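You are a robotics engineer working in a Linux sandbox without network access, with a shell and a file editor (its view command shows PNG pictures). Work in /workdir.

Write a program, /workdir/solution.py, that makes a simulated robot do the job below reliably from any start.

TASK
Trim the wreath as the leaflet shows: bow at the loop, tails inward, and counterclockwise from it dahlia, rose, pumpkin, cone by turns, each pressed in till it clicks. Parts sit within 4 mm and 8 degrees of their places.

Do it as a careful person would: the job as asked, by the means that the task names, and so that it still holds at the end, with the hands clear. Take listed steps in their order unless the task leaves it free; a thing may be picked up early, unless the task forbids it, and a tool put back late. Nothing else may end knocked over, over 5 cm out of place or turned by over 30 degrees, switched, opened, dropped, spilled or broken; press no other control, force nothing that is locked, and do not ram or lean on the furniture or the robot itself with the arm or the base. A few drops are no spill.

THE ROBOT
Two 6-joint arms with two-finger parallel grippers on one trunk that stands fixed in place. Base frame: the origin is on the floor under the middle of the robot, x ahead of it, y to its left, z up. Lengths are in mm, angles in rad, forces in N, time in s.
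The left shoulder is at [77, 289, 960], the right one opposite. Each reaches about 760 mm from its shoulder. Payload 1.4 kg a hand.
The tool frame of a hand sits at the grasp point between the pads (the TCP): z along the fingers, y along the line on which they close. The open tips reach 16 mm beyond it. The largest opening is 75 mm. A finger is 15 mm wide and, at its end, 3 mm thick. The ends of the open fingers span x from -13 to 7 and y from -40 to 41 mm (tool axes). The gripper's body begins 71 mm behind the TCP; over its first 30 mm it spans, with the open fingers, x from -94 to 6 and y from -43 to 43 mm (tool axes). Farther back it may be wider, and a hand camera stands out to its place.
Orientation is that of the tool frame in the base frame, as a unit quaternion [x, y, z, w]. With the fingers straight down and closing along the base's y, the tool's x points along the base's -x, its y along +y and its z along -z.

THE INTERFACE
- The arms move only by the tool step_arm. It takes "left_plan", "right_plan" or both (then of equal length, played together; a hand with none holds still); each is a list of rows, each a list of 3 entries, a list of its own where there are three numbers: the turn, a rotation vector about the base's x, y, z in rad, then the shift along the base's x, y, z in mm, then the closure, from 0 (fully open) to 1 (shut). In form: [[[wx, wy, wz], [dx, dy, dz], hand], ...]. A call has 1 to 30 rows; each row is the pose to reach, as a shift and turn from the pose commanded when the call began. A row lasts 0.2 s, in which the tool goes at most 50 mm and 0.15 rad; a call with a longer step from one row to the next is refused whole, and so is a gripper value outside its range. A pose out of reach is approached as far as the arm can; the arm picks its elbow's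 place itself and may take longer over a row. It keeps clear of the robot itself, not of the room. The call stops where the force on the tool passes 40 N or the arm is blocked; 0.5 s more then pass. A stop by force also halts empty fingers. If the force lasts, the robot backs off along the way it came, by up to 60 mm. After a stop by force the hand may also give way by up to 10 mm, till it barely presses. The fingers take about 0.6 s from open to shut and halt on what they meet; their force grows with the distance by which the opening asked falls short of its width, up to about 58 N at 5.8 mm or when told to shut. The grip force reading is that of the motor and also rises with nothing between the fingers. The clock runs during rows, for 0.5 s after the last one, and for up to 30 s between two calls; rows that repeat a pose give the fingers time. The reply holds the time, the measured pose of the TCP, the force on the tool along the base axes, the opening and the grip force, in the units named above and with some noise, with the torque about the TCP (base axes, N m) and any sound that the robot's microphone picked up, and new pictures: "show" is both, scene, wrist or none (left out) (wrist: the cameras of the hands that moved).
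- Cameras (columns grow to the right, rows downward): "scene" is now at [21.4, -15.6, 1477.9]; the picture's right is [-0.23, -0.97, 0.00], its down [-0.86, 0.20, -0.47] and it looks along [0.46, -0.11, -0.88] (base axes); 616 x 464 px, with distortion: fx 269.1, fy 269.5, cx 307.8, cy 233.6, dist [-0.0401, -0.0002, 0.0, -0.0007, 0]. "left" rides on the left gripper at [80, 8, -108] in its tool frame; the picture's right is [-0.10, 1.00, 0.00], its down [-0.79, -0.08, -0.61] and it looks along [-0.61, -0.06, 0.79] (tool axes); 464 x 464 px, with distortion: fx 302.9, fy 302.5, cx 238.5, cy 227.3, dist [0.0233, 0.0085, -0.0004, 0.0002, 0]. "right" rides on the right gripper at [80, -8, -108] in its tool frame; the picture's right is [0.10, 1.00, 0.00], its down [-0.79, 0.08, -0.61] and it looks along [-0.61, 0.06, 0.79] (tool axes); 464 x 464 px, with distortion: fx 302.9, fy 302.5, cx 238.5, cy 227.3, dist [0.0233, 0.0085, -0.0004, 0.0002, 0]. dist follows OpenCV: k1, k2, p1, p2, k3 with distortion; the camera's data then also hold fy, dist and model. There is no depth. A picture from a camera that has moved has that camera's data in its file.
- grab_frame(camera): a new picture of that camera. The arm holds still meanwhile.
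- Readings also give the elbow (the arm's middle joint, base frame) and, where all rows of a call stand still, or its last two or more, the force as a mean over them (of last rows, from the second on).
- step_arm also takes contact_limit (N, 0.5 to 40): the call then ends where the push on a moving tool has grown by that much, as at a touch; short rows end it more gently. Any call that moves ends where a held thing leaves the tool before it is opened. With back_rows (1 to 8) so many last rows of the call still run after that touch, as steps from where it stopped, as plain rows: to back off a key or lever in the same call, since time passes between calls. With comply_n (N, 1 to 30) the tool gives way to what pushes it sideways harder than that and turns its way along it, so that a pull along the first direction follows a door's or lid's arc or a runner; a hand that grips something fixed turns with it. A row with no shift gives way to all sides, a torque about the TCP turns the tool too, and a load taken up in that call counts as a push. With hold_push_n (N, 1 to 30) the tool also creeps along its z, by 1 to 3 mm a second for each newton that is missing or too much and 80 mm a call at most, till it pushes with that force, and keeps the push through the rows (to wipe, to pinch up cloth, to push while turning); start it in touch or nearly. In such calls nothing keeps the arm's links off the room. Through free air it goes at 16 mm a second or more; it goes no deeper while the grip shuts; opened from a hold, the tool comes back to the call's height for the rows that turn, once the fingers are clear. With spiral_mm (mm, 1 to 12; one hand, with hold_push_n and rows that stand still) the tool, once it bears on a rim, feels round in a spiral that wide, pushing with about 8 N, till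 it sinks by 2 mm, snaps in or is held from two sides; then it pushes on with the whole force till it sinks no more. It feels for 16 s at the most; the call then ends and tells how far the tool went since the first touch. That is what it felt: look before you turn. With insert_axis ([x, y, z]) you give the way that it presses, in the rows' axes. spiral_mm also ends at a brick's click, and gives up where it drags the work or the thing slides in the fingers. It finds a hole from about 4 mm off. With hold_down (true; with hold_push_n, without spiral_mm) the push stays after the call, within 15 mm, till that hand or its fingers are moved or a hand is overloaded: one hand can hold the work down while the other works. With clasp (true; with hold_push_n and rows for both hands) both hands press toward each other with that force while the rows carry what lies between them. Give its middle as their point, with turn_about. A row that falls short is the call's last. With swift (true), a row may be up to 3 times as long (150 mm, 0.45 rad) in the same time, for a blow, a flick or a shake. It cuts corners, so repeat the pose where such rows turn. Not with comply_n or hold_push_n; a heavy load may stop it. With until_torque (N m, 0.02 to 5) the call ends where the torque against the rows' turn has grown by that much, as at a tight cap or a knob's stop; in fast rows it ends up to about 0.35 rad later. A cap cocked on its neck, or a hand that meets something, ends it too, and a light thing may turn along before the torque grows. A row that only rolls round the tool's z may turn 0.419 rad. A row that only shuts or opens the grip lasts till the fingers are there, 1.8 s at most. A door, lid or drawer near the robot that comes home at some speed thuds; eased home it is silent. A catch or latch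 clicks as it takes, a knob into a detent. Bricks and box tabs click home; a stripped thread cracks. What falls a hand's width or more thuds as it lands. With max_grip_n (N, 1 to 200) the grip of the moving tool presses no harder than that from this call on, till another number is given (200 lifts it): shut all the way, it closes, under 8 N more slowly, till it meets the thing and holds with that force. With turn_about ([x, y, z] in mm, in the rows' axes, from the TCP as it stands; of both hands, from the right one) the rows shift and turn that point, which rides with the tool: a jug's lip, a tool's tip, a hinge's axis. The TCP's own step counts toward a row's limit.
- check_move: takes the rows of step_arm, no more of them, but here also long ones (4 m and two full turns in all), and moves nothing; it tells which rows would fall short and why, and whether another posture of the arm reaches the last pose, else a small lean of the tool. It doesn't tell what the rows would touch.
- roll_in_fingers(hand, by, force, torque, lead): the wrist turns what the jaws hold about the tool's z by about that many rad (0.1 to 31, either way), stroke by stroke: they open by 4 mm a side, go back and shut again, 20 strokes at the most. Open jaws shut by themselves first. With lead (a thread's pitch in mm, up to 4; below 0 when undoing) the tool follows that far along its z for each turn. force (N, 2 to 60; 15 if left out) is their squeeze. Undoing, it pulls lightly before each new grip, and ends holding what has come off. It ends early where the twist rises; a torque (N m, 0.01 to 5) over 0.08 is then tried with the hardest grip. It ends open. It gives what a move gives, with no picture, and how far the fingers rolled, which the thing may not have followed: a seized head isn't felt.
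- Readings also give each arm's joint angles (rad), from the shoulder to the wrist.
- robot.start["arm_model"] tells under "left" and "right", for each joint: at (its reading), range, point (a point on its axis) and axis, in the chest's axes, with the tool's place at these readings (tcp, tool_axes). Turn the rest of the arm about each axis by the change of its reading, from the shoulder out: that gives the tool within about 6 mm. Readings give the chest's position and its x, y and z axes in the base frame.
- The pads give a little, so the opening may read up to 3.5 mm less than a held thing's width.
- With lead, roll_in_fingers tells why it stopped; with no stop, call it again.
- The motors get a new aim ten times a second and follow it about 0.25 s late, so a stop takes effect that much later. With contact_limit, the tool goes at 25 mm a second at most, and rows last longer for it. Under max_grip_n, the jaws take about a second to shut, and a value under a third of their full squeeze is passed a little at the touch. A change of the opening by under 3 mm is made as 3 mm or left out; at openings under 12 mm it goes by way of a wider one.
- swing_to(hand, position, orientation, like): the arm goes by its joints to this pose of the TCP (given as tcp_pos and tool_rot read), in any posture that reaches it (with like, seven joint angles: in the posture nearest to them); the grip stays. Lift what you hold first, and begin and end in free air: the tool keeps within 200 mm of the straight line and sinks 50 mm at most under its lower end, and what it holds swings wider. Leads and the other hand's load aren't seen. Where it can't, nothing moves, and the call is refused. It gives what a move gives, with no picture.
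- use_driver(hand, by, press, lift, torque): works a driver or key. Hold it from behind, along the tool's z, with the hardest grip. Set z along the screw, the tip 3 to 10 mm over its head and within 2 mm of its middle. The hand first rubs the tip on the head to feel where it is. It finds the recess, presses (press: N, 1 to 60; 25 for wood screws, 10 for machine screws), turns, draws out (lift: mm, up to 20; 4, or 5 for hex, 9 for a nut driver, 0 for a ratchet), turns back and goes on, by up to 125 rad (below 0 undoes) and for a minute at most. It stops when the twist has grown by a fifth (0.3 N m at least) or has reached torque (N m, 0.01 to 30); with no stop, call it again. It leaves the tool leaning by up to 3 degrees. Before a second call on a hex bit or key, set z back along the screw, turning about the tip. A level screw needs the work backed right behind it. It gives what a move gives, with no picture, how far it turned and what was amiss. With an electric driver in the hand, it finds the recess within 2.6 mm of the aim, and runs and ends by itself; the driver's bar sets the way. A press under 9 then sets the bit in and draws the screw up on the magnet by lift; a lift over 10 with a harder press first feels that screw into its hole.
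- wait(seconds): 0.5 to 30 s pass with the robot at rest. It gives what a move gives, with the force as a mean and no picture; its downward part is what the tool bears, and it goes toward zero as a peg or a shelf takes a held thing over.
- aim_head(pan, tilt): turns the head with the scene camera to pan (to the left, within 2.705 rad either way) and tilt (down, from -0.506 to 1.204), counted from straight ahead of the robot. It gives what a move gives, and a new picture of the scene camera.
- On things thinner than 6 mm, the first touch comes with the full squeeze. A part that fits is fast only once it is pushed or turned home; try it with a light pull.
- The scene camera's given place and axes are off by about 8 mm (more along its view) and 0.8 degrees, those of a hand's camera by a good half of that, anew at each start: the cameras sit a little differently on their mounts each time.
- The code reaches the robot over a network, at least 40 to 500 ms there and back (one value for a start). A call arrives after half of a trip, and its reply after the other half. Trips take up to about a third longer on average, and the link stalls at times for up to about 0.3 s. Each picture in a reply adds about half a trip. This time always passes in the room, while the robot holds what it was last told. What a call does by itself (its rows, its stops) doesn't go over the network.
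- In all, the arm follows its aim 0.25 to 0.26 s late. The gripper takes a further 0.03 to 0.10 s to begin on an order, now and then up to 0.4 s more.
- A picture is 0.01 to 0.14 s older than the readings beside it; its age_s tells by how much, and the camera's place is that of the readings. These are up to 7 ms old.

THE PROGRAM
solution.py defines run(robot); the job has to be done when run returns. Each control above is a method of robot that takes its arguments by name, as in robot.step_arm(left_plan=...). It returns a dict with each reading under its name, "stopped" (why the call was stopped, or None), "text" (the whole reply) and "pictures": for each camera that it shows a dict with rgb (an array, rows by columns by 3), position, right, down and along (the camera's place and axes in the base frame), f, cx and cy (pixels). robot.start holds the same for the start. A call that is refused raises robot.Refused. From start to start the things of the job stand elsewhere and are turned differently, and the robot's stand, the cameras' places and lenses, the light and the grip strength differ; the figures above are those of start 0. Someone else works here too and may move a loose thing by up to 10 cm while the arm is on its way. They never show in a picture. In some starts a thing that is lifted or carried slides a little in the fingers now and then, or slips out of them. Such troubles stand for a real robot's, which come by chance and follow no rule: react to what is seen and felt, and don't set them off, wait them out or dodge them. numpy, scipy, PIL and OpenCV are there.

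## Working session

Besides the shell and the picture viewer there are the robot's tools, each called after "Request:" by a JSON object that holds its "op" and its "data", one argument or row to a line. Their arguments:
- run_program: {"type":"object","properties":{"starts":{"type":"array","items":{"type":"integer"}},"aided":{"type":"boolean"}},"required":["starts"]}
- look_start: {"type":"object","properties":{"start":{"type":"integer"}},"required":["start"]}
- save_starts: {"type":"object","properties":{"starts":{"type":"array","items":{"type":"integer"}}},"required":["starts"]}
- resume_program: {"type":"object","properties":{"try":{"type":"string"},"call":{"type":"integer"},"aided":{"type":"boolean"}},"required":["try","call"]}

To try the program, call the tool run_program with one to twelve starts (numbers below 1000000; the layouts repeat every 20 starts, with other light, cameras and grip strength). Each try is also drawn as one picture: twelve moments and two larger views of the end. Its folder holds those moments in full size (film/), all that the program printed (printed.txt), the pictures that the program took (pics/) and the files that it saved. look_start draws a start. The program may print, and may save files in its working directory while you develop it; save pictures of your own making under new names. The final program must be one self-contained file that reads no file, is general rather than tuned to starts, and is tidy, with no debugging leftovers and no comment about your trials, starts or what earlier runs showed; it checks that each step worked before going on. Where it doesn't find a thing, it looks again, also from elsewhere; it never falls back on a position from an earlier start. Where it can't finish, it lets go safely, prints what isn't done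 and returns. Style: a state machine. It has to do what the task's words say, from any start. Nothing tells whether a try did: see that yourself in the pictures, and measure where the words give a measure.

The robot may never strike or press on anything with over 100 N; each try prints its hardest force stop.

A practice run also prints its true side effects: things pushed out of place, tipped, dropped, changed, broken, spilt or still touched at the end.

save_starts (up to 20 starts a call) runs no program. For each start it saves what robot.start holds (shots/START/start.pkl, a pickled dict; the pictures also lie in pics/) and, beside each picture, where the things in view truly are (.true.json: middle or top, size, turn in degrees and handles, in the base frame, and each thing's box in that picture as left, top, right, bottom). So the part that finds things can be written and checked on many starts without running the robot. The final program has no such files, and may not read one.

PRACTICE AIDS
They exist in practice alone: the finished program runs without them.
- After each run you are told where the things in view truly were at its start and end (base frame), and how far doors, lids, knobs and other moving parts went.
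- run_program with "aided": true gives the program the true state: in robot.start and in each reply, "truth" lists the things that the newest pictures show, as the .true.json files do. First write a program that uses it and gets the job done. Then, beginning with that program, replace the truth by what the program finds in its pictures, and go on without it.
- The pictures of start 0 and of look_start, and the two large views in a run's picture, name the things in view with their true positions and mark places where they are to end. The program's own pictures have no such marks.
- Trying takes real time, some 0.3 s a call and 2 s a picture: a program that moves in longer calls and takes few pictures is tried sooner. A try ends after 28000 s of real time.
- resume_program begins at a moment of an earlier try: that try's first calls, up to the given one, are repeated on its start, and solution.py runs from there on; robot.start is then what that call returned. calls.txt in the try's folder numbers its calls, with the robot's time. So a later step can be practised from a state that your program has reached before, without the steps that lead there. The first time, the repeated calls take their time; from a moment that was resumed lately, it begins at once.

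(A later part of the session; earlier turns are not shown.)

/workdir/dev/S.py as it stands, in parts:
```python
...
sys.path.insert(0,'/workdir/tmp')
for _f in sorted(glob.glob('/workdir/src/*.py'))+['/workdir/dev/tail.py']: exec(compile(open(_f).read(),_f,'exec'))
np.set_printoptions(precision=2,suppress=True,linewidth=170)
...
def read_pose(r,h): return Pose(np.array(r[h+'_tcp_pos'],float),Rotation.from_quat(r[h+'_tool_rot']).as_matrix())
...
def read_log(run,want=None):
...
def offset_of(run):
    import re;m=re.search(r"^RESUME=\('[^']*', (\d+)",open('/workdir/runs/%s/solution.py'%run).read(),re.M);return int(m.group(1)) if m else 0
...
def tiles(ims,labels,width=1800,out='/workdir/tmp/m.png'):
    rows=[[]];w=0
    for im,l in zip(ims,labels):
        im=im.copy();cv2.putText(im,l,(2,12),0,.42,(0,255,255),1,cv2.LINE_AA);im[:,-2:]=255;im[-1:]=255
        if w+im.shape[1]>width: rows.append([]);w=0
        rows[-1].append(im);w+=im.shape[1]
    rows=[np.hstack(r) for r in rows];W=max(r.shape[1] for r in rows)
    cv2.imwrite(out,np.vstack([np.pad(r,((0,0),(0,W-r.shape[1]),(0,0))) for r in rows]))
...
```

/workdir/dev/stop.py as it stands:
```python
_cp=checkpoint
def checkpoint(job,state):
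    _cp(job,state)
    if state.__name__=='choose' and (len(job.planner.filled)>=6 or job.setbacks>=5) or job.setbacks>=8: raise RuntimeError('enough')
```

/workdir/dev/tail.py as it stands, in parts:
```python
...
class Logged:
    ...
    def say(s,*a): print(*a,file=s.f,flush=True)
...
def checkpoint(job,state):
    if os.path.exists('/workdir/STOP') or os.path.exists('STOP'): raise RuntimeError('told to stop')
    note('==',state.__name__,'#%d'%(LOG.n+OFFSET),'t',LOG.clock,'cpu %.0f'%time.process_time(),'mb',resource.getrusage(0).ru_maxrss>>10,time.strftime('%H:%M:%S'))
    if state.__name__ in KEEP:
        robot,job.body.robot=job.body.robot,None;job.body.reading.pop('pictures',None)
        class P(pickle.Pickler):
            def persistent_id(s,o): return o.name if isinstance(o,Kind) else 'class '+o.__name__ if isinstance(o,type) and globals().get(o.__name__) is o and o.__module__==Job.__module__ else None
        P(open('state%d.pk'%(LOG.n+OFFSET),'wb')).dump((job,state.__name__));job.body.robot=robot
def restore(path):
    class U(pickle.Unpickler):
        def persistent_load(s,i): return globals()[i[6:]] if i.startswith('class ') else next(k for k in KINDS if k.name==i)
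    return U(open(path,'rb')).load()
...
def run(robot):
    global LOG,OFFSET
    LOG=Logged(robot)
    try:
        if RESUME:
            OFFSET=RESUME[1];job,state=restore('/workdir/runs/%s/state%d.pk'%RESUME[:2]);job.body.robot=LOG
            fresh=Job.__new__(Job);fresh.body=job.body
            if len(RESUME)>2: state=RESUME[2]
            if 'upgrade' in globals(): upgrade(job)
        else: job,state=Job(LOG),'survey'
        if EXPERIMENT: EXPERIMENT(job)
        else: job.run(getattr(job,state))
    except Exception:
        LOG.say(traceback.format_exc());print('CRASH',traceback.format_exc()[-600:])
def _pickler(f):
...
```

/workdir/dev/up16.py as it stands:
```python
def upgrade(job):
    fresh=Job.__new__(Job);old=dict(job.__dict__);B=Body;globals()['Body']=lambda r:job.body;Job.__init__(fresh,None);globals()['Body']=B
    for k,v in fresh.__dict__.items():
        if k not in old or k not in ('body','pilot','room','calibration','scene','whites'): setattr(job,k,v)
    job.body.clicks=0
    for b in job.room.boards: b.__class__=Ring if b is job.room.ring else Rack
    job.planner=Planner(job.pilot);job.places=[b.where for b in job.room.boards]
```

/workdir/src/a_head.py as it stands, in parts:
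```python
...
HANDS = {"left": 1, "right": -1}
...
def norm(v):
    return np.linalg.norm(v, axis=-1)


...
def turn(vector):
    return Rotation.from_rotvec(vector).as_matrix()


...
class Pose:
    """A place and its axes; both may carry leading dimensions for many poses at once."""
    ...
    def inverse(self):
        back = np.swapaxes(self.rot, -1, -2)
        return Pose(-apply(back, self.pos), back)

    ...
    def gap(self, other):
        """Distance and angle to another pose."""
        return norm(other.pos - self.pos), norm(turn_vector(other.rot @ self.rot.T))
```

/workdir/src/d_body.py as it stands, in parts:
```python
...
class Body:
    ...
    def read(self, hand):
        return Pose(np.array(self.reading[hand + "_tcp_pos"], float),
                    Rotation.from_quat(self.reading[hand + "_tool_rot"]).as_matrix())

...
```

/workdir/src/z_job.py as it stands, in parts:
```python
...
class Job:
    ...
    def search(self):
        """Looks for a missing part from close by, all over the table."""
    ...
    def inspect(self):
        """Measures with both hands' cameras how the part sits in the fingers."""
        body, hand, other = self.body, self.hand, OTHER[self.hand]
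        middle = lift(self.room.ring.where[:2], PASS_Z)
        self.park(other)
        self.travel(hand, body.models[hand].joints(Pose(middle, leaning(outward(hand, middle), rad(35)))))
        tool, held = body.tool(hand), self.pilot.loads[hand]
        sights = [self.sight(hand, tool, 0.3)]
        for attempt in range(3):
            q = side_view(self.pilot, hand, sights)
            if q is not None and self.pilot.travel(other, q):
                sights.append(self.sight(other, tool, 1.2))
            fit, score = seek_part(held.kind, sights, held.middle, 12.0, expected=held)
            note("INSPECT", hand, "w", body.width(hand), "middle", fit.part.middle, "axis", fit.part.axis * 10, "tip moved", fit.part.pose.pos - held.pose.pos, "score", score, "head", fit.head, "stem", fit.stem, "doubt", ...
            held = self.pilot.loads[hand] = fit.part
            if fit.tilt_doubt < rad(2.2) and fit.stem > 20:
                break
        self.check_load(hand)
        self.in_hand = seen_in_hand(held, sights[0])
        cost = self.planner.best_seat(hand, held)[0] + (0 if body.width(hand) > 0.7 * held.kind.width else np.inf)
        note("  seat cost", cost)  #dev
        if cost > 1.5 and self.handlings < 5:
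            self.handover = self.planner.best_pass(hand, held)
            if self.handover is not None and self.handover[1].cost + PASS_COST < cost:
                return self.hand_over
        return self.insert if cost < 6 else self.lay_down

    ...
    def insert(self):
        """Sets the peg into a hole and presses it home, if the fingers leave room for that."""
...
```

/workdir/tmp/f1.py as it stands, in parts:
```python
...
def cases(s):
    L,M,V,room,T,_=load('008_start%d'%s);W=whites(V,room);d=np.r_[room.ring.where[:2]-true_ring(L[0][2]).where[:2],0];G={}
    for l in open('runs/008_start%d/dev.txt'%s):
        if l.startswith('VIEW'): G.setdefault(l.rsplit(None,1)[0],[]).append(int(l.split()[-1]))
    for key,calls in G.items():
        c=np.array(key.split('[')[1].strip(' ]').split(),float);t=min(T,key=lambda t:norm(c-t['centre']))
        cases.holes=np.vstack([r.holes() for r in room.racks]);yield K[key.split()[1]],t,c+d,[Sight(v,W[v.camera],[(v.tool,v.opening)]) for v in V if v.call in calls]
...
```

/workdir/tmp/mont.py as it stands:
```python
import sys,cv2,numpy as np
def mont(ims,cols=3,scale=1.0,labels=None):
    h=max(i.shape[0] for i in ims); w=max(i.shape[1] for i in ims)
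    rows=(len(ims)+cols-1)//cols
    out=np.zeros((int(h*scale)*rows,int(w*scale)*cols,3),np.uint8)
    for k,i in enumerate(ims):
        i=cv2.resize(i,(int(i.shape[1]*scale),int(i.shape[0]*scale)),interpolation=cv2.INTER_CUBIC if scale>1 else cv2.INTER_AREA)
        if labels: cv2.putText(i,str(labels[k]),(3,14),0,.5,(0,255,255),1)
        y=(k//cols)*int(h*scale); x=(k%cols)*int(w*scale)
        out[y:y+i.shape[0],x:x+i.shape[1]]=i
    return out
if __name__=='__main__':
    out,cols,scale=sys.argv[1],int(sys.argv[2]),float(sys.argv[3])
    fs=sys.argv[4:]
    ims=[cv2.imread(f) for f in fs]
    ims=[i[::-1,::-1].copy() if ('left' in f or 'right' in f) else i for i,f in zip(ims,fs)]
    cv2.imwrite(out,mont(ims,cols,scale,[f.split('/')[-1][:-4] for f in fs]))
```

Request:
{"op": "run_program", "data": {
  "starts": [0,3,7,9],
  "aided": true
}}

```text
start 0: the program ran to its end; ended at 658 s after 349 calls; force stops 0; side effects: none; picture: runs/018_start0/film.png
truly, at the start (base frame, mm): wreath ring middle [431.0, -80.0, 749.0], turned -90.0 degrees; dahlia pick middle [486.0, -563.0, 762.0], turned -58.0 degrees; rose pick middle [358.0, 236.0, 770.0], turned -90.0 degrees; pumpkin pick middle [435.0, -315.0, 776.0], turned -90.0 degrees; cone pick middle [276.0, 282.0, 759.0], turned -78.0 degrees; dahlia pick middle [506.0, 291.0, 762.0], turned -48.0 degrees; rose pick middle [518.0, 156.0, 770.0], turned -90.0 degrees; pumpkin pick middle [336.0, -483.0, 758.0], turned -30.0 degrees; cone pick middle [275.0, -315.0, 781.0], turned -90.0 degrees; dahlia pick middle [545.0, -470.0, 762.0], turned -161.0 degrees; rose pick middle [438.0, 156.0, 770.0], turned -90.0 degrees; pumpkin pick middle [217.0, 149.0, 758.0], turned 118.0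 degrees; cone pick middle [599.0, 241.0, 760.0], turned -53.0 degrees; dahlia pick middle [226.0, -475.0, 762.0], turned 166.0 degrees; rose pick middle [358.0, 156.0, 770.0], turned -90.0 degrees; pumpkin pick middle [561.0, -269.0, 762.0], turned 54.0 degrees
truly, at the end (base frame, mm): wreath ring middle [429.0, -79.0, 749.0], turned -91.0 degrees; dahlia pick middle [530.0, -6.0, 766.0], turned 79.0 degrees; rose pick middle [486.0, 10.0, 768.0], turned -163.0 degrees; pumpkin pick middle [435.0, -315.0, 776.0], turned -90.0 degrees; cone pick middle [276.0, 282.0, 759.0], turned -78.0 degrees; dahlia pick middle [360.0, 53.0, 766.0], turned -133.0 degrees; rose pick middle [518.0, 156.0, 770.0], turned -90.0 degrees; pumpkin pick middle [336.0, -483.0, 758.0], turned -30.0 degrees; cone pick middle [275.0, -315.0, 781.0], turned -90.0 degrees; dahlia pick middle [269.0, -100.0, 766.0], turned 15.0 degrees; rose pick middle [438.0, 156.0, 770.0], turned -90.0 degrees; pumpkin pick middle [217.0, 149.0, 758.0], turned 118.0 degrees; dahlia pick middle [406.0, -222.0, 766.0], turned -113.0 degrees; rose pick middle [331.0, 9.0, 768.0], turned 130.0 degrees; pumpkin pick middle [561.0, -269.0, 762.0], turned 54.0 degrees; cone pick middle [678.0, -368.0, 760.0], turned -73.0 degrees
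Setback: the dahlia is out of reach.
Setback: the rose is out of reach.
CRASH Traceback (most recent call last):
  File "solution.py", line 2313, in run
    else: job.run(getattr(job,state))
          ~~~~~~~^^^^^^^^^^^^^^^^^^^^
  File "solution.py", line 1911, in run
    checkpoint(self, state)  #dev
    ~~~~~~~~~~^^^^^^^^^^^^^
  File "solution.py", line 2354, in checkpoint
    if state.__name__=='choose' and (len(job.planner.filled)>=6 or job.setbacks>=5) or job.setbacks>=8: raise RuntimeError('enough')
                                                                                                        ^^^^^^^^^^^^^^^^^^^^^^^^^^^^
RuntimeError: enough

start 3: the program ran to its end; ended at 627 s after 305 calls; force stops 0; side effects: none; picture: runs/018_start3/film.png
truly, at the start (base frame, mm): wreath ring middle [431.0, 20.0, 749.0], turned -90.0 degrees; dahlia pick middle [343.0, -342.0, 754.0], turned 83.0 degrees; rose pick middle [317.0, 412.0, 751.0], turned -111.0 degrees; cone pick middle [210.0, 319.0, 760.0], turned -146.0 degrees; dahlia pick middle [569.0, 294.0, 762.0], turned 12.0 degrees; rose pick middle [427.0, 416.0, 764.0], turned 178.0 degrees; pumpkin pick middle [343.0, -153.0, 762.0], turned 131.0 degrees; cone pick middle [275.0, -215.0, 781.0], turned -90.0 degrees; dahlia pick middle [564.0, -220.0, 752.0], turned -65.0 degrees; rose pick middle [438.0, 256.0, 770.0], turned -90.0 degrees; pumpkin pick middle [211.0, 262.0, 762.0], turned 103.0 degrees; cone pick middle [557.0, 412.0, 759.0], turned 16.0 degrees; dahlia pick middle [253.0, -389.0, 762.0], turned 53.0 degrees; rose pick middle [358.0, 256.0, 770.0], turned -90.0 degrees; cone pick middle [435.0, -295.0, 781.0], turned -90.0 degrees; ribbon bow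 middle [366.0, -425.0, 753.0], turned -27.0 degrees
truly, at the end (base frame, mm): wreath ring middle [419.0, 15.0, 749.0], turned -89.0 degrees; dahlia pick middle [519.0, 88.0, 766.0], turned -129.0 degrees; rose pick middle [319.0, 106.0, 768.0], turned 8.0 degrees; pumpkin pick middle [534.0, -450.0, 758.0], turned -43.0 degrees; cone pick middle [210.0, 319.0, 760.0], turned -146.0 degrees; dahlia pick middle [346.0, 149.0, 766.0], turned 51.0 degrees; rose pick middle [469.0, 106.0, 768.0], turned 95.0 degrees; pumpkin pick middle [338.0, -161.0, 762.0], turned 134.0 degrees; cone pick middle [275.0, -215.0, 781.0], turned -90.0 degrees; dahlia pick middle [258.0, -13.0, 766.0], turned -156.0 degrees; rose pick middle [438.0, 256.0, 770.0], turned -90.0 degrees; pumpkin pick middle [211.0, 262.0, 762.0], turned 103.0 degrees; dahlia pick middle [399.0, -129.0, 766.0], turned -135.0 degrees; rose pick middle [358.0, 256.0, 770.0], turned -90.0 degrees; pumpkin pick middle [602.0, -279.0, 758.0], turned 98.0 degrees; cone pick middle [435.0, -295.0, 781.0], turned -90.0 degrees
CRASH Traceback (most recent call last):
  File "solution.py", line 2313, in run
    else: job.run(getattr(job,state))
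          ~~~~~~~^^^^^^^^^^^^^^^^^^^^
  File "solution.py", line 1911, in run
    checkpoint(self, state)  #dev
    ~~~~~~~~~~^^^^^^^^^^^^^
  File "solution.py", line 2354, in checkpoint
    if state.__name__=='choose' and (len(job.planner.filled)>=6 or job.setbacks>=5) or job.setbacks>=8: raise RuntimeError('enough')
                                                                                                        ^^^^^^^^^^^^^^^^^^^^^^^^^^^^
RuntimeError: enough

start 7: the program ran to its end; ended at 507 s after 256 calls; force stops 0; side effects: none; picture: runs/018_start7/film.png
truly, at the start (base frame, mm): wreath ring middle [508.0, 75.0, 749.0], turned -90.0 degrees; dahlia pick middle [486.0, -315.0, 754.0], turned -126.0 degrees; rose pick middle [496.0, 464.0, 764.0], turned 158.0 degrees; pumpkin pick middle [510.0, -114.0, 758.0], turned 20.0 degrees; cone pick middle [357.0, 449.0, 761.0], turned 153.0 degrees; dahlia pick middle [707.0, 362.0, 762.0], turned 65.0 degrees; rose pick middle [737.0, 446.0, 764.0], turned 131.0 degrees; pumpkin pick middle [430.0, -321.0, 758.0], turned 54.0 degrees; cone pick middle [375.0, -165.0, 781.0], turned -90.0 degrees; dahlia pick middle [616.0, -246.0, 768.0], turned -90.0 degrees; rose pick middle [538.0, 306.0, 770.0], turned -90.0 degrees; pumpkin pick middle [375.0, 305.0, 776.0], turned -90.0 degrees; cone pick middle [615.0, 385.0, 781.0], turned -90.0 degrees; dahlia pick middle [376.0, -246.0, 768.0], turned -90.0 degrees; rose pick middle [458.0, 306.0, 770.0], turned -90.0 degrees; cone pick middle [744.0, -201.0, 762.0], turned -157.0 degrees
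truly, at the end (base frame, mm): wreath ring middle [502.0, 75.0, 749.0], turned -89.0 degrees; dahlia pick middle [428.0, 207.0, 766.0], turned 118.0 degrees; rose pick middle [551.0, 167.0, 768.0], turned 77.0 degrees; pumpkin pick middle [510.0, -114.0, 758.0], turned 20.0 degrees; cone pick middle [357.0, 449.0, 761.0], turned 153.0 degrees; dahlia pick middle [602.0, 151.0, 766.0], turned 51.0 degrees; rose pick middle [404.0, 160.0, 768.0], turned 163.0 degrees; pumpkin pick middle [430.0, -321.0, 758.0], turned 54.0 degrees; cone pick middle [375.0, -165.0, 781.0], turned -90.0 degrees; dahlia pick middle [483.0, -66.0, 766.0], turned 6.0 degrees; rose pick middle [538.0, 306.0, 770.0], turned -90.0 degrees; pumpkin pick middle [375.0, 305.0, 776.0], turned -90.0 degrees; cone pick middle [615.0, 385.0, 781.0], turned -90.0 degrees; dahlia pick middle [343.0, 47.0, 766.0], turned -73.0 degrees; rose pick middle [458.0, 306.0, 770.0], turned -90.0 degrees; pumpkin pick middle [756.0, -313.0, 758.0], turned -47.0 degrees
CRASH Traceback (most recent call last):
  File "solution.py", line 2313, in run
    else: job.run(getattr(job,state))
          ~~~~~~~^^^^^^^^^^^^^^^^^^^^
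  File "solution.py", line 1911, in run
    checkpoint(self, state)  #dev
    ~~~~~~~~~~^^^^^^^^^^^^^
  File "solution.py", line 2354, in checkpoint
    if state.__name__=='choose' and (len(job.planner.filled)>=6 or job.setbacks>=5) or job.setbacks>=8: raise RuntimeError('enough')
                                                                                                        ^^^^^^^^^^^^^^^^^^^^^^^^^^^^
RuntimeError: enough

start 9: the program ran to its end; ended at 561 s after 321 calls; force stops 0; side effects: none; picture: runs/018_start9/film.png
truly, at the start (base frame, mm): wreath ring middle [508.0, -20.0, 749.0], turned -92.0 degrees; dahlia pick middle [456.0, -346.0, 768.0], turned -90.0 degrees; rose pick middle [329.0, 198.0, 764.0], turned -11.0 degrees; cone pick middle [375.0, 285.0, 781.0], turned -90.0 degrees; dahlia pick middle [536.0, 284.0, 768.0], turned -90.0 degrees; rose pick middle [618.0, 206.0, 770.0], turned -90.0 degrees; pumpkin pick middle [516.0, -222.0, 759.0], turned -108.0 degrees; cone pick middle [387.0, -459.0, 760.0], turned 165.0 degrees; rose pick middle [445.0, 362.0, 764.0], turned 35.0 degrees; pumpkin pick middle [376.0, 366.0, 758.0], turned 58.0 degrees; cone pick middle [615.0, 285.0, 781.0], turned -90.0 degrees; dahlia pick middle [321.0, -350.0, 762.0], turned 82.0 degrees; rose pick middle [752.0, 221.0, 764.0], turned -97.0 degrees; pumpkin pick middle [690.0, -205.0, 758.0], turned 76.0 degrees; cone pick middle [536.0, -387.0, 768.0], turned 54.0 degrees; ribbon bow middle [580.0, -490.0, 760.0], turned -164.0 degrees
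truly, at the end (base frame, mm): wreath ring middle [504.0, -22.0, 749.0], turned -92.0 degrees; dahlia pick middle [609.0, 48.0, 767.0], turned -24.0 degrees; rose pick middle [329.0, 198.0, 764.0], turned -11.0 degrees; pumpkin pick middle [705.0, -421.0, 758.0], turned 180.0 degrees; cone pick middle [375.0, 285.0, 781.0], turned -90.0 degrees; dahlia pick middle [440.0, 113.0, 766.0], turned -87.0 degrees; rose pick middle [564.0, 67.0, 768.0], turned -117.0 degrees; pumpkin pick middle [516.0, -222.0, 759.0], turned -108.0 degrees; cone pick middle [387.0, -459.0, 760.0], turned 165.0 degrees; dahlia pick middle [343.0, -39.0, 766.0], turned 11.0 degrees; rose pick middle [413.0, 73.0, 768.0], turned -94.0 degrees; pumpkin pick middle [376.0, 366.0, 758.0], turned 58.0 degrees; cone pick middle [615.0, 285.0, 781.0], turned -90.0 degrees; dahlia pick middle [477.0, -162.0, 766.0], turned 26.0 degrees; pumpkin pick middle [690.0, -205.0, 758.0], turned 76.0 degrees; cone pick middle [536.0, -387.0, 768.0], turned 54.0 degrees
CRASH Traceback (most recent call last):
  File "solution.py", line 2313, in run
    else: job.run(getattr(job,state))
          ~~~~~~~^^^^^^^^^^^^^^^^^^^^
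  File "solution.py", line 1911, in run
    checkpoint(self, state)  #dev
    ~~~~~~~~~~^^^^^^^^^^^^^
  File "solution.py", line 2354, in checkpoint
    if state.__name__=='choose' and (len(job.planner.filled)>=6 or job.setbacks>=5) or job.setbacks>=8: raise RuntimeError('enough')
                                                                                                        ^^^^^^^^^^^^^^^^^^^^^^^^^^^^
RuntimeError: enough
```

```bash
cd /workdir && python3 - <<'E'
s=open('dev/tail.py').read()
s=s.replace("    except Exception:\n        LOG.say(traceback","    except KeyboardInterrupt: print('dev stop')\n    except Exception:\n        LOG.say(traceback").replace("raise RuntimeError('told to stop')","raise KeyboardInterrupt")
open('dev/tail.py','w').write(s)
s=open('dev/stop.py').read().replace("raise RuntimeError('enough')","raise KeyboardInterrupt");open('dev/stop.py','w').write(s)
E
cat > dev/sum.py <<'E'
"sum.py RUNPREFIX [-v]: one line per cycle"
import sys,glob,re
for d in sorted(sum([glob.glob('/workdir/runs/%s*'%a) for a in sys.argv[1:] if a[0]!='-'],[])):
    try: T=open(d+'/dev.txt').read().split('\n')
    except Exception: continue
    out=[];cur='';last='';done=0;odd=False;pk=[]
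    def flush():
        global cur,odd
        if cur and (odd or '-v' in sys.argv): out.append(cur)
        cur='';odd=False
    for l in T:
        w=l.replace('[',' ').replace(']',' ').split()
        if not w: continue
        if w[0]=='==':
            last=l
            if w[1]=='choose': flush();cur=w[2];np_=0
            if w[1] in('search','lay_down'): cur+=' '+w[1].upper()+w[2];odd=True
        elif w[0]=='EXAMINE':
            m=re.search(r'true \(\[(.*?)\], (\S+),',l);cur+=' %s %s(%.0f,%.0f) t%.0f/%s s%.0f'%(w[1],w[2][0],float(w[3]),float(w[4]),float(w[7]),m and m.group(2),float(w[9]))
        elif w[0]=='GRASP': cur+=' G%s%s'%(w[1][0],w[3]);odd|=float(w[3])>3
        elif w[0]=='last': cur+='/%.0f'%float(w[2])
        elif w[0]=='INSPECT': cur+=' I(%.0f,%.0f)'%(float(w[w.index('stem')+1]),float(w[w.index('doubt')+1]))
        elif w[0]=='PASS': cur+=' PASS%s'%w[3];np_+=1;odd|=np_>1
        elif w[0]=='SEAT': cur+=' h%s c%s'%(w[1],w[3])
        elif w[0]=='holes' and 'slid' in w: cur+=' sl%.1f'%float(w[-1])+('' if 'True' in w else ' unseen')
        elif w[0]=='PRESS': f=w[1]
        elif w[0] in('DONE','SET','SILENT'):
            cur+=' %s'%w[0]+(' p'+w[3] if len(w)>3 else '')+' F'+f;done+=w[0]=='DONE';odd|=w[0]!='DONE'
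            if len(w)>3: pk.append(int(w[3]));odd|=int(w[3])>5
        elif w[0]=='TAMP': cur+=' TAMP'
        elif w[0] in('SETBACK','BOARD','TURN'): cur+=' <%s %s>'%(l[:70].replace('SETBACK ',''),last.split()[2]);odd=True
        elif w[0]=='Traceback': cur+=' TRACEBACK';odd=True
        elif w[0][0]=='#' and l.rstrip().endswith("']"):
            e=l[l.index("['"):]
            if e!="['heard: snap']": cur+=' {%s %s}'%(w[0],e[2:-2][:90]);odd=True
    flush()
    print(d.split('/')[-1],'done',done,'pecks',''.join(str(min(p,9)) for p in pk),'|',last[3:])
    for o in out: print('  ',o)
E
python3 dev/sum.py 018 -v
```

```text
Traceback (most recent call last):
  File "/workdir/dev/sum.py", line 34, in <module>
    e=l[l.index("['"):]
        ~~~~~~~^^^^^^
ValueError: substring not found
```

```bash
cd /workdir && sed -i "s/elif w\[0\]\[0\]=='#' and l.rstrip().endswith(\"'\]\"):/elif w[0][0]=='#' and re.search(r't [\\\\d.]+ \\\\[',l):/; s/e=l\[l.index(\"\['\"):\]/e=re.search(r't [\\\\d.]+ (\\\\[.*)',l).group(1).strip()/" dev/sum.py && python3 dev/sum.py 018 -v
```

```text
018_start0 done 6 pecks 633113 | choose #349 t 657.60 cpu 77 mb 759 07:19:27
   #41 dahlia r(222,-466) t0/0 s929 Gr0.24/686 I(61,2) h13 c0.22 sl0.8 SET p6 F28 dahlia r(404,-216) t0/0 s622 TAMP DONE F16
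   #115 dahlia r(541,-463) t0/0 s938 Gr0.23/684 I(70,1) h9 c0.36 sl0.8 DONE p3 F19
   #160 dahlia r(479,-578) t69/0 s862 Grinf <the dahlia is out of reach  #166>
   #167 dahlia l(502,297) t0/0 s822 Gl0.23/756 I(77,1) h5 c0.57 sl0.6 {#206 left hand out of reach, approached as far as the arm can: row 1 (row 1: the arm would meet} {#207 left hand out of reach, approached as far as the arm can: row 1 (row 1: the arm would meet} DONE p3 F28
   #211 dahlia r(480,-556) t0/0 s868 Gr0.64/435 I(81,1) h1 c0.52 sl0.5 {#242 stopped in row 6 (right hand): the arm was blocked; the commanded pose is now the measured} SET p1 F12 dahlia r(528,-4) t0/0 s486 TAMP DONE F16
   #261 rose l(353,161) t0/0 s1340 Gl0.12/843 I(72,1) h6 c0.07 sl0.5 DONE p1 F19
   #298 rose r(667,-47) t79/0 s631 Grinf <the rose is out of reach  #304>
   #305 rose l(353,242) t0/0 s1447 Gl0.12/1034 I(66,1) h2 c0.08 sl0.7 DONE p3 F19
   #349 TRACEBACK
018_start3 done 6 pecks 221111 | choose #305 t 627.10 cpu 77 mb 692 07:19:00
   #41 dahlia r(255,-386) t0/0 s815 Gr0.25/683 I(76,1) h13 c0.15 sl0.6 DONE p2 F16
   #79 dahlia l(573,297) t0/0 s770 Gl0.23/492 I(69,2) h5 c0.52 sl0.3 DONE p2 F19
   #117 dahlia r(575,-217) t63/59 s958 Gr1.45/435 I(58,1) PASS1.35 I(35,2) I(78,2) PASS0.48 I(85,1) h9 c0.61 sl0.3 DONE p1 F19
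   #186 dahlia r(349,-347) t62/58 s990 Gr0.50/414 I(79,1) h1 c0.90 sl0.4 SET p1 F7 dahlia r(529,94) t0/0 s546 TAMP DONE F16
   #235 rose l(324,405) t69/68 s1241 Gl0.82/635 I(63,1) h6 c0.46 sl0.9 DONE p1 F19
   #273 rose l(431,423) t0/0 s1391 Gl0.11/879 I(74,1) h2 c0.07 sl0.6 DONE p1 F16
   #305 TRACEBACK
018_start7 done 6 pecks 111121 | choose #256 t 507.10 cpu 65 mb 627 07:16:40
   #41 dahlia r(481,-315) t64/60 s1116 Gr1.67/699 I(33,4) I(74,2) PASS1.16 I(62,2) h5 c0.53 sl0.4 DONE p1 F16
   #92 dahlia r(617,-252) t0/0 s613 Gr0.29/549 I(76,1) h13 c0.35 sl1.1 DONE p1 F19
   #125 dahlia r(377,-251) t0/0 s557 Gr0.29/593 I(67,2) h9 c0.37 sl0.5 DONE p1 F19
   #160 dahlia l(708,354) t0/0 s874 Gl0.33/532 I(86,1) h1 c0.59 sl0.4 {#189 heard: snap', 'stopped in row 4 (left hand): the arm was blocked; the commanded pose is no} DONE p1 F16
   #193 rose l(738,443) t0/0 s1804 Gl0.40/604 I(85,1) h6 c0.35 sl0.3 DONE p2 F16
   #227 rose l(496,461) t0/0 s1641 Gl0.11/1106 I(84,1) h2 c0.04 sl0.2 DONE p1 F12
   #256 TRACEBACK
018_start9 done 5 pecks 811311 | choose #321 t 561.10 cpu 60 mb 625 07:17:18
   #42 dahlia r(330,-350) t0/0 s894 Gr0.24/686 I(59,2) h13 c0.19 sl0.7 DONE p8 F16
   #101 dahlia r(624,-345) t0/0 s568 Gr0.29/568 I(71,2) h9 c0.27 sl0.4 DONE p1 F16
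   #133 dahlia r(464,-345) t0/0 s537 Gr0.39/481 I(85,1) h1 c0.50 sl0.4 {#161 stopped in row 6 (right hand): the arm was blocked; the commanded pose is now the measured} SET p1 F12 dahlia r(616,47) t0/0 s504 TAMP {#179 stopped in row 4 (left hand): the arm was blocked (hand on something outside); the command} SILENT F16 dahlia l(619,48) t0/0 s626 TAMP {#195 stopped in row 4 (left hand): the arm was blocked (hand on something outside); the command} SILENT F16 dahlia l(619,47) t0/0 s585 TAMP {#211 stopped in row 4 (left hand): the arm was blocked (hand on something outside); the command} SILENT F16
   #213 dahlia l(546,286) t0/0 s526 Gl0.28/455 I(75,2) h5 c0.14 sl0.4 DONE p3 F22
   #259 rose l(460,361) t0/0 s1486 Gl0.11/820 I(61,1) h6 c0.12 sl1.3 DONE p1 F12
   #289 rose l(626,205) t0/0 s1298 Gl0.13/868 I(73,1) h2 c0.10 sl0.8 DONE p1 F16
   #321 TRACEBACK
```

```bash
cd /workdir && awk '/^SEAT 1 /,/== choose #213/' runs/018_start9/dev.txt | cut -c1-250 | sed -n 1,62p; grep -E '#20[4-8] ' runs/018_start0/dev.txt | cut -c1-420; grep -E '#24[0-3] ' runs/018_start0/dev.txt | cut -c1-220;  grep -E '#18[7-9] ' runs/018_start7/dev.txt | cut -c1-220; for s in 0 9; do awk '/^SEAT 13 /,/DONE|SET/' runs/018_start$s/dev.txt | grep -E 'SEAT|PECK|partly|holes|PRESS'; done
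```

```text
SEAT 1 cost 0.50 z [ 5.9  3.6 -7.2]
   #151 r  3 [ 64.6  38.9 -15.8] -> [549.5  13.6 889.7] F [-0.4 -0.2 -0.2] w 45.0 51.8 t 273.4 
   #152 grab_frame {'camera': 'right'}
  holes [ 0  2  3  1 21] True moved [ 0.4 -0.1  0. ] slid 0.43
   #153 r  3 [ 56.4  26.2 -22.5] -> [607.3  41.1 868.2] F [ 1.3  1.1 -0.5] w 45.0 51.7 t 275.0 
   #154 r  2 [-1.3 -1.4 -1. ] -> [604.3  39.1 861.6] F [-4.  -1.3  0.5] w 45.0 52.3 t 276.1 
   #155 r  3 [  1.6   1.3 -61.4] -> [608.6  41.1 808.1] F [ 0.5  0.2 -0.2] w 45.0 51.6 t 277.3 
   #156 r  3 [ -3.1  -0.8 -16.4] -> [604.8  39.5 788.3] F [-0.1 -0.9 -0.4] w 45.0 51.5 t 278.5 
   #157 r  2 [-0.3  2.3  3.4] -> [605.   40.9 790.4] F [-0.4  0.4 -0.6] w 45.0 52.3 t 279.6 
   #158 r  2 [-0.7  1.2  1.3] -> [604.4  42.  790.8] F [-1.3 -0.7 -1.3] w 45.0 51.8 t 280.6 
   #159 r  7 [-14.2  -9.  -31.1] -> [604.2  42.2 778.6] F [1.8 0.7 0. ] w 45.0 52.0 t 282.6 
PECK [-0.3 -0.5  2.6] [-0.5 -0.4 -9.6] surface 0.00 [1.8 0.7 0. ]
   #160 r  7 [-20.9 -13.  -35.9] -> [603.4  40.  774. ] F [1.6 1.4 5.5] w 45.0 52.2 t 284.8 
PRESS 7 [ -2.2  -1.8 -14.3] [1.6 1.4 5.5]
   #161 r  6 [-29.3 -18.7 -37.9] -> [606.7  41.8 777.1] F [ 0.9 -0.2 -0.4] w 45.0 51.9 t 287.1 ['stopped in row 6 (right hand): the arm was blocked; the commanded pose is now the measured one']
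PRESS 12 [  0.9   1.4 -11. ] [ 0.9 -0.2 -0.4]
   #162 r  2 [-1.4 -1.5 -2.9] -> [606.3  41.2 776.4] F [0.4 1.2 0.4] w 45.0 52.0 t 288.1 
SET 1 pecks 1 room 4.00 tip [  0.9   0.3 -11.7]
   #163 r  2 [0. 0. 0.] -> [601.8  38.6 771.6] F [-0.8 -0.3  1.3] w 54.0 0.0 t 289.4 
   #164 r  5 [ 2.  -4.4 76.3] -> [600.4  33.4 839.3] F [ 1.2  0.3 -0.3] w 54.0 0.1 t 291.0 
   #165 r  2 [0. 0. 0.] -> [600.8  33.1 840.6] F [-0.4 -0.1 -0.2] w 75.1 0.1 t 292.2 
== examine #165 t 292.20 cpu 32 mb 625 07:11:15
   #166 r  7 [-13.9 -39.8   8.9] -> [590.4  -8.7 855.3] F [ 0.4 -0.8 -0.6] w 75.1 0.1 t 294.4 
   #167 grab_frame {'camera': 'right'}
   #168 r  12 [-32.6  57.8  -6.1] -> [556.1  50.6 849.4] F [ 0.4  0.8 -0.2] w 75.1 0.1 t 297.7 
   #169 grab_frame {'camera': 'right'}
EXAMINE dahlia right [616.3  46.8 776.4] tilt 0.01 score 503.60 head 0.50 stem 38.57 true ([609.0, 48.0, 767.0], 0, 1.0)
== press_home #169 t 297.70 cpu 33 mb 625 07:11:23
TAMP left [616.3  46.8 788.4] z [ 5.  -2.9 -8.2]
   #170 r  15 [ -71.9 -349.7  416.2] -> [ 484.3 -299.8 1264.9] F [-0.2  0.4 -0.6] w 75.1 0.0 t 302.4 
   #171 l  2 [0. 0. 0.] -> [ 484.2  297.2 1264.1] F [-0.8  0.   0.3] w 14.0 0.0 t 303.8 
   #172 l  13 [ 120.  -246.9 -414.9] -> [603.7  52.6 848.8] F [-1.6  0.3  0.4] w 14.0 0.0 t 307.1 
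   #173 l  5 [  0.1  -4.1 -35.2] -> [605.3  47.9 817.9] F [-0.8 -0.1 -0.2] w 14.0 0.0 t 308.7 
   #174 l  2 [-1.5  0.6 -9.3] -> [603.2  48.1 807.7] F [-0.3 -0.9 -0.5] w 14.0 0.1 t 309.7 
   #175 l  2 [0.6 0.4 0.9] -> [603.4  48.  807.8] F [-1.   1.1  0.8] w 14.0 0.0 t 310.8 
   #176 l  6 [-12.8   5.9 -27.4] -> [604.1  48.2 800.5] F [-0.6  0.5  3.7] w 14.0 0.2 t 312.6 
   #177 l  5 [-17.4   8.5 -23.6] -> [603.4  48.8 799.5] F [0.6 0.6 8. ] w 14.0 0.1 t 314.2 
PRESS 7 [-0.5  0.3 -2.2] [0.6 0.6 8. ]
   #178 l  5 [-24.3  11.5 -28.3] -> [602.1  48.8 798.1] F [-0.5  0.4 12.4] w 14.0 0.0 t 315.9 
PRESS 12 [-1.8  0.5 -3.7] [-0.5  0.4 12.4]
   #179 l  4 [-21.    9.4 -20.9] -> [609.3  45.8 804.8] F [-0.1  0.1 -0.2] w 14.0 0.0 t 317.8 ['stopped in row 4 (left hand): the arm was blocked (hand on something outside); the commanded pose is now the measured one']
PRESS 16 [ 5.8 -2.7  3.5] [-0.1  0.1 -0.2]
   #180 l  2 [-5.3  2.4  8.8] -> [594.9  52.9 801.5] F [ 0.1  0.1 -0.5] w 14.0 0.0 t 318.9 
SILENT 1
   #181 l  3 [-0.   0.3 48.2] -> [593.7  54.1 846.5] F [-0.6 -0.1 -1. ] w 14.0 0.1 t 320.1 
   #182 l  2 [0. 0. 0.] -> [594.6  53.3 850.2] F [-0.3 -0.2  0.2] w 75.1 0.1 t 321.5 
== examine #182 t 321.50 cpu 33 mb 625 07:11:49
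   #183 l  6 [-8.1 24.3 17.8] -> [586.9  76.1 867.2] F [ 0.5 -0.5  0.3] w 75.1 0.0 t 323.6 
   #184 grab_frame {'camera': 'left'}
   #185 l  17 [-22.1 -35.7   0.6] -> [566.3  41.2 874. ] F [ 0.8 -0.9  1.3] w 75.1 0.1 t 327.9 
   #186 grab_frame {'camera': 'left'}
EXAMINE dahlia left [618.6  47.9 775.6] tilt 0.02 score 625.90 head 0.52 stem 18.37 true ([609.0, 48.0, 767.0], 0, -3.0)
== press_home #186 t 327.90 cpu 35 mb 625 07:11:57
TAMP left [618.6  47.9 787.6] z [ 5.  -2.9 -8.2]
   #187 l  2 [0. 0. 0.] -> [565.3  42.  872.2] F [ 0.1  0.2 -0.6] w 14.2 0.0 t 330.5 
   #188 l  13 [ 40.8   7.9 -23. ] -> [604.6  47.7 850.9] F [ 0.3  0.  -0.3] w 14.2 0.1 t 333.8 
   #189 l  5 [  2.3   3.7 -38.1] -> [608.   51.  815.3] F [-0.4  0.  -0.2] w 14.2 0.1 t 335.4 
   #190 l  2 [-1.1  0.4 -7.5] -> [606.9  52.2 806. ] F [-0.8  0.2  0.2] w 14.2 0.1 t 336.5 
   #191 l  2 [-0.  -0.8  1.8] -> [606.9  52.1 807.1] F [ 0.1  0.5 -0.1] w 14.2 0.0 t 337.5 
   #192 l  6 [-12.9   5.9 -27.5] -> [607.9  51.  800.3] F [-1.3  0.6  2.8] w 14.2 0.8 t 339.3 
   #193 l  5 [-16.7   8.  -23.4] -> [607.8  51.6 799.5] F [ 0.7 -0.4  7.4] w 14.2 0.5 t 341.0 
PRESS 7 [ 1.4  1.5 -1.4] [ 0.7 -0.4  7.4]
   #204 l  2 [-8.9  5.4 -6.3] -> [353.3  55.7 781.1] F [ 1.7  0.6 18.7] w 45.3 56.4 t 387.1 
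   #205 l  2 [-8.8  5.4 -6. ] -> [351.4  57.6 780. ] F [ 0.8 -1.5 20.8] w 45.3 56.3 t 388.2 
   #206 l  2 [-9.5  6.4 -5.3] -> [351.5  57.5 779.9] F [ 0.8  0.8 21. ] w 45.2 56.4 t 389.1 ["left hand out of reach, approached as far as the arm can: row 1 (row 1: the arm would meet the robot's body; short by 13.0 mm and 0.035 rad)"]
   #207 l  2 [-8.3  5.  -4.9] -> [351.6  57.5 779.9] F [ 1.3 -0.8 19.7] w 45.2 57.0 t 390.1 ["left hand out of reach, approached as far as the arm can: row 1 (row 1: the arm would meet the robot's body; short by 11.0 mm and 0.035 rad)", 'heard: snap']
   #208 l  7 [ 78.7 -46.3  60.9] -> [360.3  55.6 783.8] F [-0.1  0.2 -4.5] w 45.2 56.8 t 392.2 
   #240 r  12 [-16.5 -10.3 -22. ] -> [519.  -12.6 787.3] F [1.1 0.9 3.3] w 44.7 58.2 t 452.0 
   #241 r  4 [ -9.3  -6.1 -13.5] -> [519.3 -13.5 786.6] F [1.4 2.  6.6] w 44.7 58.1 t 453.5 
   #242 r  6 [-29.5 -18.3 -29.8] -> [522.4 -10.4 791.4] F [0.9 0.3 0. ] w 44.7 57.9 t 456.0 ['stopped in row 6 (right hand): the arm was blocked; the commanded pose is now the measured one']
   #243 r  2 [-3.1 -3.6 -4.3] -> [523.1 -11.6 791.3] F [ 2.3  2.2 -0.8] w 44.7 57.6 t 457.1 
   #187 l  6 [-23.8   6.5 -28.4] -> [598.4 147.9 778.2] F [ 1.9 -0.6  5.1] w 46.8 60.1 t 375.0 
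   #188 l  6 [-33.1   8.7 -32.5] -> [596.4 147.9 775. ] F [ 1.2 -0.2 11.5] w 46.8 59.9 t 376.9 
   #189 l  4 [-27.    7.5 -21. ] -> [600.6 147.2 778.5] F [ 1.4  1.  -1.2] w 46.8 59.8 t 379.0 ['heard: snap', 'stopped in row 4 (left hand): the arm was blocked; the commanded pose is now the measured one']
SEAT 13 cost 0.22 z [ 3.2 -3.6 -8.7]
  holes [13 14 28 16 15 27 29] True moved [-0.5  0.7  0. ] slid 0.81
  partly [ 1.4  1.4 -2. ]
PECK [0.3 0.7 3.9] [ 1.1  1.6 -2.3] surface 0.00 [-0.2  1.1  6.6]
PECK [-0.5 -0.7 -0.6] [-0.5 -0.5 -2. ] surface -2.31 [0.4 0.1 4.3]
PECK [ 0.7 -0.   0.5] [ 0.9 -1.3 -3.3] surface -2.18 [-0.4 -0.6  1.6]
PECK [-1.9  0.2  0.4] [-0.2  1.6 -2. ] surface -2.31 [-1.  -1.   3.7]
PECK [-1.7 -1.6  0. ] [-0.3 -0.8 -2.2] surface -2.18 [-0.2  0.2  5.7]
  partly [ 1.2 -1.  -7.5]
PECK [ 1.8 -0.6  0.2] [  0.7  -1.  -11.5] surface -2.17 [-0.5 -0.9  4.3]
PRESS 7 [  0.5  -0.5 -12.5] [ 1.  -0.6  3.1]
PRESS 12 [ -1.   -0.4 -14.1] [ 1.7 -0.7  8.8]
PRESS 16 [ -2.1   1.1 -16.1] [ 1.8 -2.7 12.2]
PRESS 19 [ -2.8   1.  -17.8] [ 1.3 -1.8 16.6]
PRESS 22 [ -5.2   0.3 -20.1] [ 1.9 -1.6 20.1]
PRESS 25 [ -6.    0.5 -21.2] [ 0.2 -1.6 25.9]
PRESS 28 [ -7.9   0.4 -23.8] [ 1.1  0.1 26. ]
SEAT 13 cost 0.19 z [ 2.7 -2.5 -9.3]
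  holes [13 14 16 28 15 29] True moved [-0.4  0.9  0. ] slid 0.71
  partly [ 0.  -0.3 -1.9]
PECK [-0.8 -0.6  3.7] [-0.1  0.1 -2.2] surface 0.00 [ 0.3 -1.7  8.5]
PECK [ 0.2  0.2 -1.2] [ 0.2  0.1 -2.2] surface -2.25 [-1.2 -0.8  6.2]
PECK [ 0.1 -0.7 -1.6] [ 0.1 -1.  -1.8] surface -2.25 [-0.2 -0.4  6.8]
PECK [-1.5  1.  -0.2] [ 0.8  1.9 -1.8] surface -2.25 [ 0.3 -0.4  3. ]
PECK [ 1.1 -0.2  1.2] [ 1.9 -1.2 -2. ] surface -2.01 [-0.7 -0.3  3.9]
PECK [-2.5 -1.6  0.8] [-0.1 -0.2 -1.9] surface -2.00 [-0.1  0.4  4.6]
PECK [1.4 2.2 0.1] [ 0.8  1.6 -2. ] surface -1.95 [0.2 0.1 5.9]
  partly [-0.3 -2.9 -7.6]
PECK [ 0.4 -3.6  0.1] [ -0.1  -2.8 -14.1] surface -1.97 [1.3 0.7 3.6]
PRESS 7 [ -0.2  -2.8 -14.7] [1.  1.1 7.6]
PRESS 12 [ -0.7  -3.  -15.6] [ 0.3 -1.  11.7]
PRESS 16 [ -0.9  -3.4 -17.1] [ 1.4  1.7 13.7]
```

```bash
cd /workdir && cat > tmp/h4.py <<'E'
import sys;sys.path.insert(0,'/workdir/dev')
from S import *
rows=[]
for run in sys.argv[1:]:
    L=read_log(run,[]);o=offset_of(run);cmd={h:read_pose(L[0][2],h) for h in HANDS}
    for i,(n,k,r) in enumerate(L):
        if n!='step_arm': continue
        h='left' if 'left_plan' in k else 'right';row=k[h+'_plan'][-1]
        cmd[h]=Pose(cmd[h].pos+row[1],turn(row[0])@cmd[h].rot);m=read_pose(r,h);blk='blocked' in r['text']
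        ref=prev if blk else m
        lag=inverse(h,cmd[h])-inverse(h,ref);g=cmd[h].gap(ref)
        if blk or g[0]>75: rows.append((g[0],run,i+o,blk,round(g[1],2),lag.round(2),round(float(norm(np.array(row[1]))),0),len(k[h+'_plan']),r[h+'_wrist_force'][2]))
        if r['stopped']: cmd[h]=m
        prev=m
for r in sorted(rows,key=lambda r:r[0]): print('%.0f'%r[0],*r[1:])
E
python3 tmp/h4.py 018_start0 018_start3 018_start7 018_start9 017_start7
```

```text
75 018_start3 215 False 0.21 [ 0.    0.05  0.03  0.13 -0.    0.01] 17.0 4 6.6
76 018_start0 259 False 0.2 [ 0.    0.07  0.08  0.05  0.   -0.01] 24.0 3 14.3
77 017_start7 145 False 0.24 [-0.    0.09  0.05  0.1  -0.01 -0.01] 16.0 3 19.6
78 017_start7 121 False 0.23 [-0.    0.13  0.05  0.05  0.02 -0.01] 9.0 2 24.0
78 017_start7 170 False 0.25 [-0.    0.09  0.05  0.1  -0.02 -0.01] 16.0 3 20.0
79 018_start0 94 False 0.26 [ 0.01  0.09  0.06  0.09 -0.1  -0.01] 12.0 2 20.1
79 018_start9 210 False 0.21 [ 0.    0.08  0.04  0.09 -0.    0.01] 40.0 5 11.6
79 018_start0 205 False 0.25 [ 0.01  0.1   0.06  0.08 -0.11  0.01] 12.0 2 20.8
79 018_start7 121 False 0.19 [ 0.    0.11  0.06  0.01  0.06 -0.  ] 13.0 2 20.8
80 018_start0 293 False 0.22 [ 0.04  0.06  0.13 -0.02  0.12  0.03] 15.0 3 15.3
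80 018_start9 194 False 0.21 [-0.    0.07  0.06  0.08  0.    0.  ] 39.0 5 12.5
84 017_start7 122 False 0.24 [-0.    0.13  0.06  0.05  0.02 -0.01] 10.0 2 28.4
86 017_start7 146 False 0.27 [ 0.    0.1   0.06  0.11 -0.01 -0.01] 13.0 2 21.8
87 018_start0 343 False 0.26 [ 0.    0.08  0.06  0.12 -0.04  0.01] 31.0 4 9.7
88 018_start7 156 False 0.26 [-0.01  0.1   0.06  0.09  0.05 -0.01] 15.0 3 18.5
88 017_start7 171 False 0.28 [-0.    0.1   0.06  0.12 -0.02 -0.01] 13.0 2 22.8
89 018_start3 301 False 0.27 [-0.    0.09  0.05  0.12 -0.02 -0.  ] 23.0 3 15.0
90 018_start0 95 False 0.29 [ 0.01  0.1   0.07  0.09 -0.11 -0.01] 12.0 2 25.9
90 018_start0 294 False 0.25 [ 0.05  0.07  0.14 -0.01  0.13  0.03] 11.0 2 17.7
92 018_start0 206 False 0.29 [ 0.01  0.1   0.07  0.09 -0.13  0.02] 13.0 2 21.0
92 018_start3 181 False 0.33 [-0.    0.07  0.04  0.21  0.07 -0.  ] 25.0 4 14.0
93 017_start7 123 False 0.26 [-0.    0.15  0.07  0.04  0.02 -0.01] 10.0 2 31.1
93 018_start9 317 False 0.25 [ 0.    0.1   0.05  0.1   0.02 -0.  ] 27.0 4 16.3
93 018_start9 178 False 0.25 [-0.    0.09  0.05  0.11  0.   -0.  ] 39.0 5 12.4
98 018_start0 96 False 0.32 [ 0.    0.11  0.08  0.1  -0.12 -0.01] 11.0 2 26.0
98 017_start7 147 False 0.31 [-0.    0.11  0.07  0.12 -0.02 -0.01] 13.0 2 24.8
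99 018_start7 188 False 0.28 [-0.    0.08  0.05  0.16 -0.02 -0.  ] 47.0 6 11.5
100 017_start7 172 False 0.31 [-0.    0.11  0.08  0.12 -0.02 -0.01] 13.0 2 24.0
103 018_start0 207 False 0.33 [ 0.01  0.12  0.08  0.1  -0.15  0.02] 11.0 2 19.7
106 018_start3 182 False 0.38 [-0.01  0.08  0.05  0.24  0.09 -0.  ] 18.0 3 18.0
106 017_start7 148 False 0.34 [-0.    0.12  0.08  0.14 -0.02 -0.01] 11.0 2 26.7
108 017_start7 173 False 0.35 [-0.    0.12  0.08  0.15 -0.03 -0.01] 11.0 2 25.4
109 018_start0 242 True 0.32 [ 0.    0.08  0.06  0.19  0.02 -0.  ] 46.0 6 0.0
110 018_start9 211 True 0.3 [0.   0.1  0.07 0.13 0.   0.01] 31.0 4 -0.3
110 018_start0 344 False 0.32 [ 0.    0.11  0.08  0.14 -0.05  0.01] 24.0 3 14.5
110 018_start9 195 True 0.3 [-0.    0.11  0.06  0.13  0.01  0.  ] 30.0 4 -0.6
116 018_start9 161 True 0.31 [ 0.    0.09  0.06  0.16  0.   -0.  ] 51.0 6 -0.4
117 017_start7 149 False 0.37 [-0.    0.14  0.09  0.14 -0.02 -0.01] 12.0 2 29.9
120 017_start7 174 False 0.38 [ 0.    0.14  0.09  0.16 -0.03 -0.01] 13.0 2 31.0
124 018_start9 179 True 0.34 [-0.    0.12  0.07  0.15  0.   -0.  ] 31.0 4 -0.2
126 018_start0 345 False 0.37 [ 0.    0.13  0.08  0.16 -0.06  0.01] 17.0 3 17.6
133 018_start7 189 True 0.38 [-0.    0.11  0.07  0.2  -0.02 -0.  ] 35.0 4 -1.2
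```

```bash
cd /workdir && cat > tmp/fits.py <<'E'
"fits.py RUN [calls...] -> tmp/m.png"
import sys;sys.path.insert(0,'/workdir/dev')
from S import *
ims=[];lab=[];run=None
for a in sys.argv[1:]:
    if '_' in a: run=a;continue
    for f in sorted(glob.glob('/workdir/runs/%s/fits/%s_*.png'%(run,'*' if a=='all' else '%04d'%int(a)))):
        fit,score=restore(f[:-3]+'pk')[4:6];ims.append(cv2.imread(f));lab.append('%s %s %s s%.0f h%.2f st%.0f'%(run.split('start')[1],os.path.basename(f)[:-4],fit.part.kind.name,score,fit.head,fit.stem))
tiles(ims,lab,1600)
E
grep -E 'EXAMINE' runs/018_start0/dev.txt | cut -c1-170; ls runs/018_start0/fits | grep png | tr '\n' ' '; python3 tmp/fits.py 018_start0 165 166 303 304 215 216 217 265 266 267 018_start3 121 122 123 240 241 242
```

```text
EXAMINE dahlia right [ 222.  -466.1  769.9] tilt 0.03 score 928.64 head 0.55 stem 33.07 true ([226.0, -475.0, 762.0], 0, 166.0)
EXAMINE dahlia right [ 404.  -215.6  775.6] tilt 0.01 score 622.39 head 0.51 stem 22.36 true ([409.0, -223.0, 767.0], 0, -113.0)
EXAMINE dahlia right [ 541.1 -463.4  769.1] tilt 0.02 score 937.71 head 0.49 stem 64.40 true ([545.0, -470.0, 762.0], 0, -161.0)
EXAMINE dahlia right [ 479.2 -577.9  755.3] tilt 68.80 score 862.29 head 0.58 stem 45.40 true ([486.0, -563.0, 762.0], 0, -58.0)
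EXAMINE dahlia left [502.4 296.9 769.5] tilt 0.04 score 821.97 head 0.50 stem 57.58 true ([506.0, 291.0, 762.0], 0, -48.0)
EXAMINE dahlia right [ 480.  -555.6  769.9] tilt 0.03 score 867.89 head 0.45 stem 63.30 true ([486.0, -563.0, 762.0], 0, -58.0)
EXAMINE dahlia right [527.5  -4.  776.3] tilt 0.01 score 486.34 head 0.51 stem 28.17 true ([530.0, -8.0, 767.0], 0, 79.0)
EXAMINE rose left [352.7 161.4 783. ] tilt 0.02 score 1339.77 head 0.77 stem 36.52 true ([358.0, 156.0, 770.0], 0, -90.0)
EXAMINE rose right [666.9 -47.1 755.3] tilt 78.73 score 630.90 head 0.21 stem 0.00 true ([518.0, 156.0, 770.0], 0, -90.0)
EXAMINE rose left [352.6 241.6 782.8] tilt 0.02 score 1446.86 head 0.73 stem 37.95 true ([358.0, 236.0, 770.0], 0, -90.0)
0046_0.png 0058_0.png 0104_0.png 0122_0.png 0134_0.png 0166_0.png 0173_0.png 0184_0.png 0217_0.png 0229_0.png 0250_0.png 0268_0.png 0268_1.png 0268_2.png 0280_0.png 0304_0.png 0311_0.png 0322_0.png 
```

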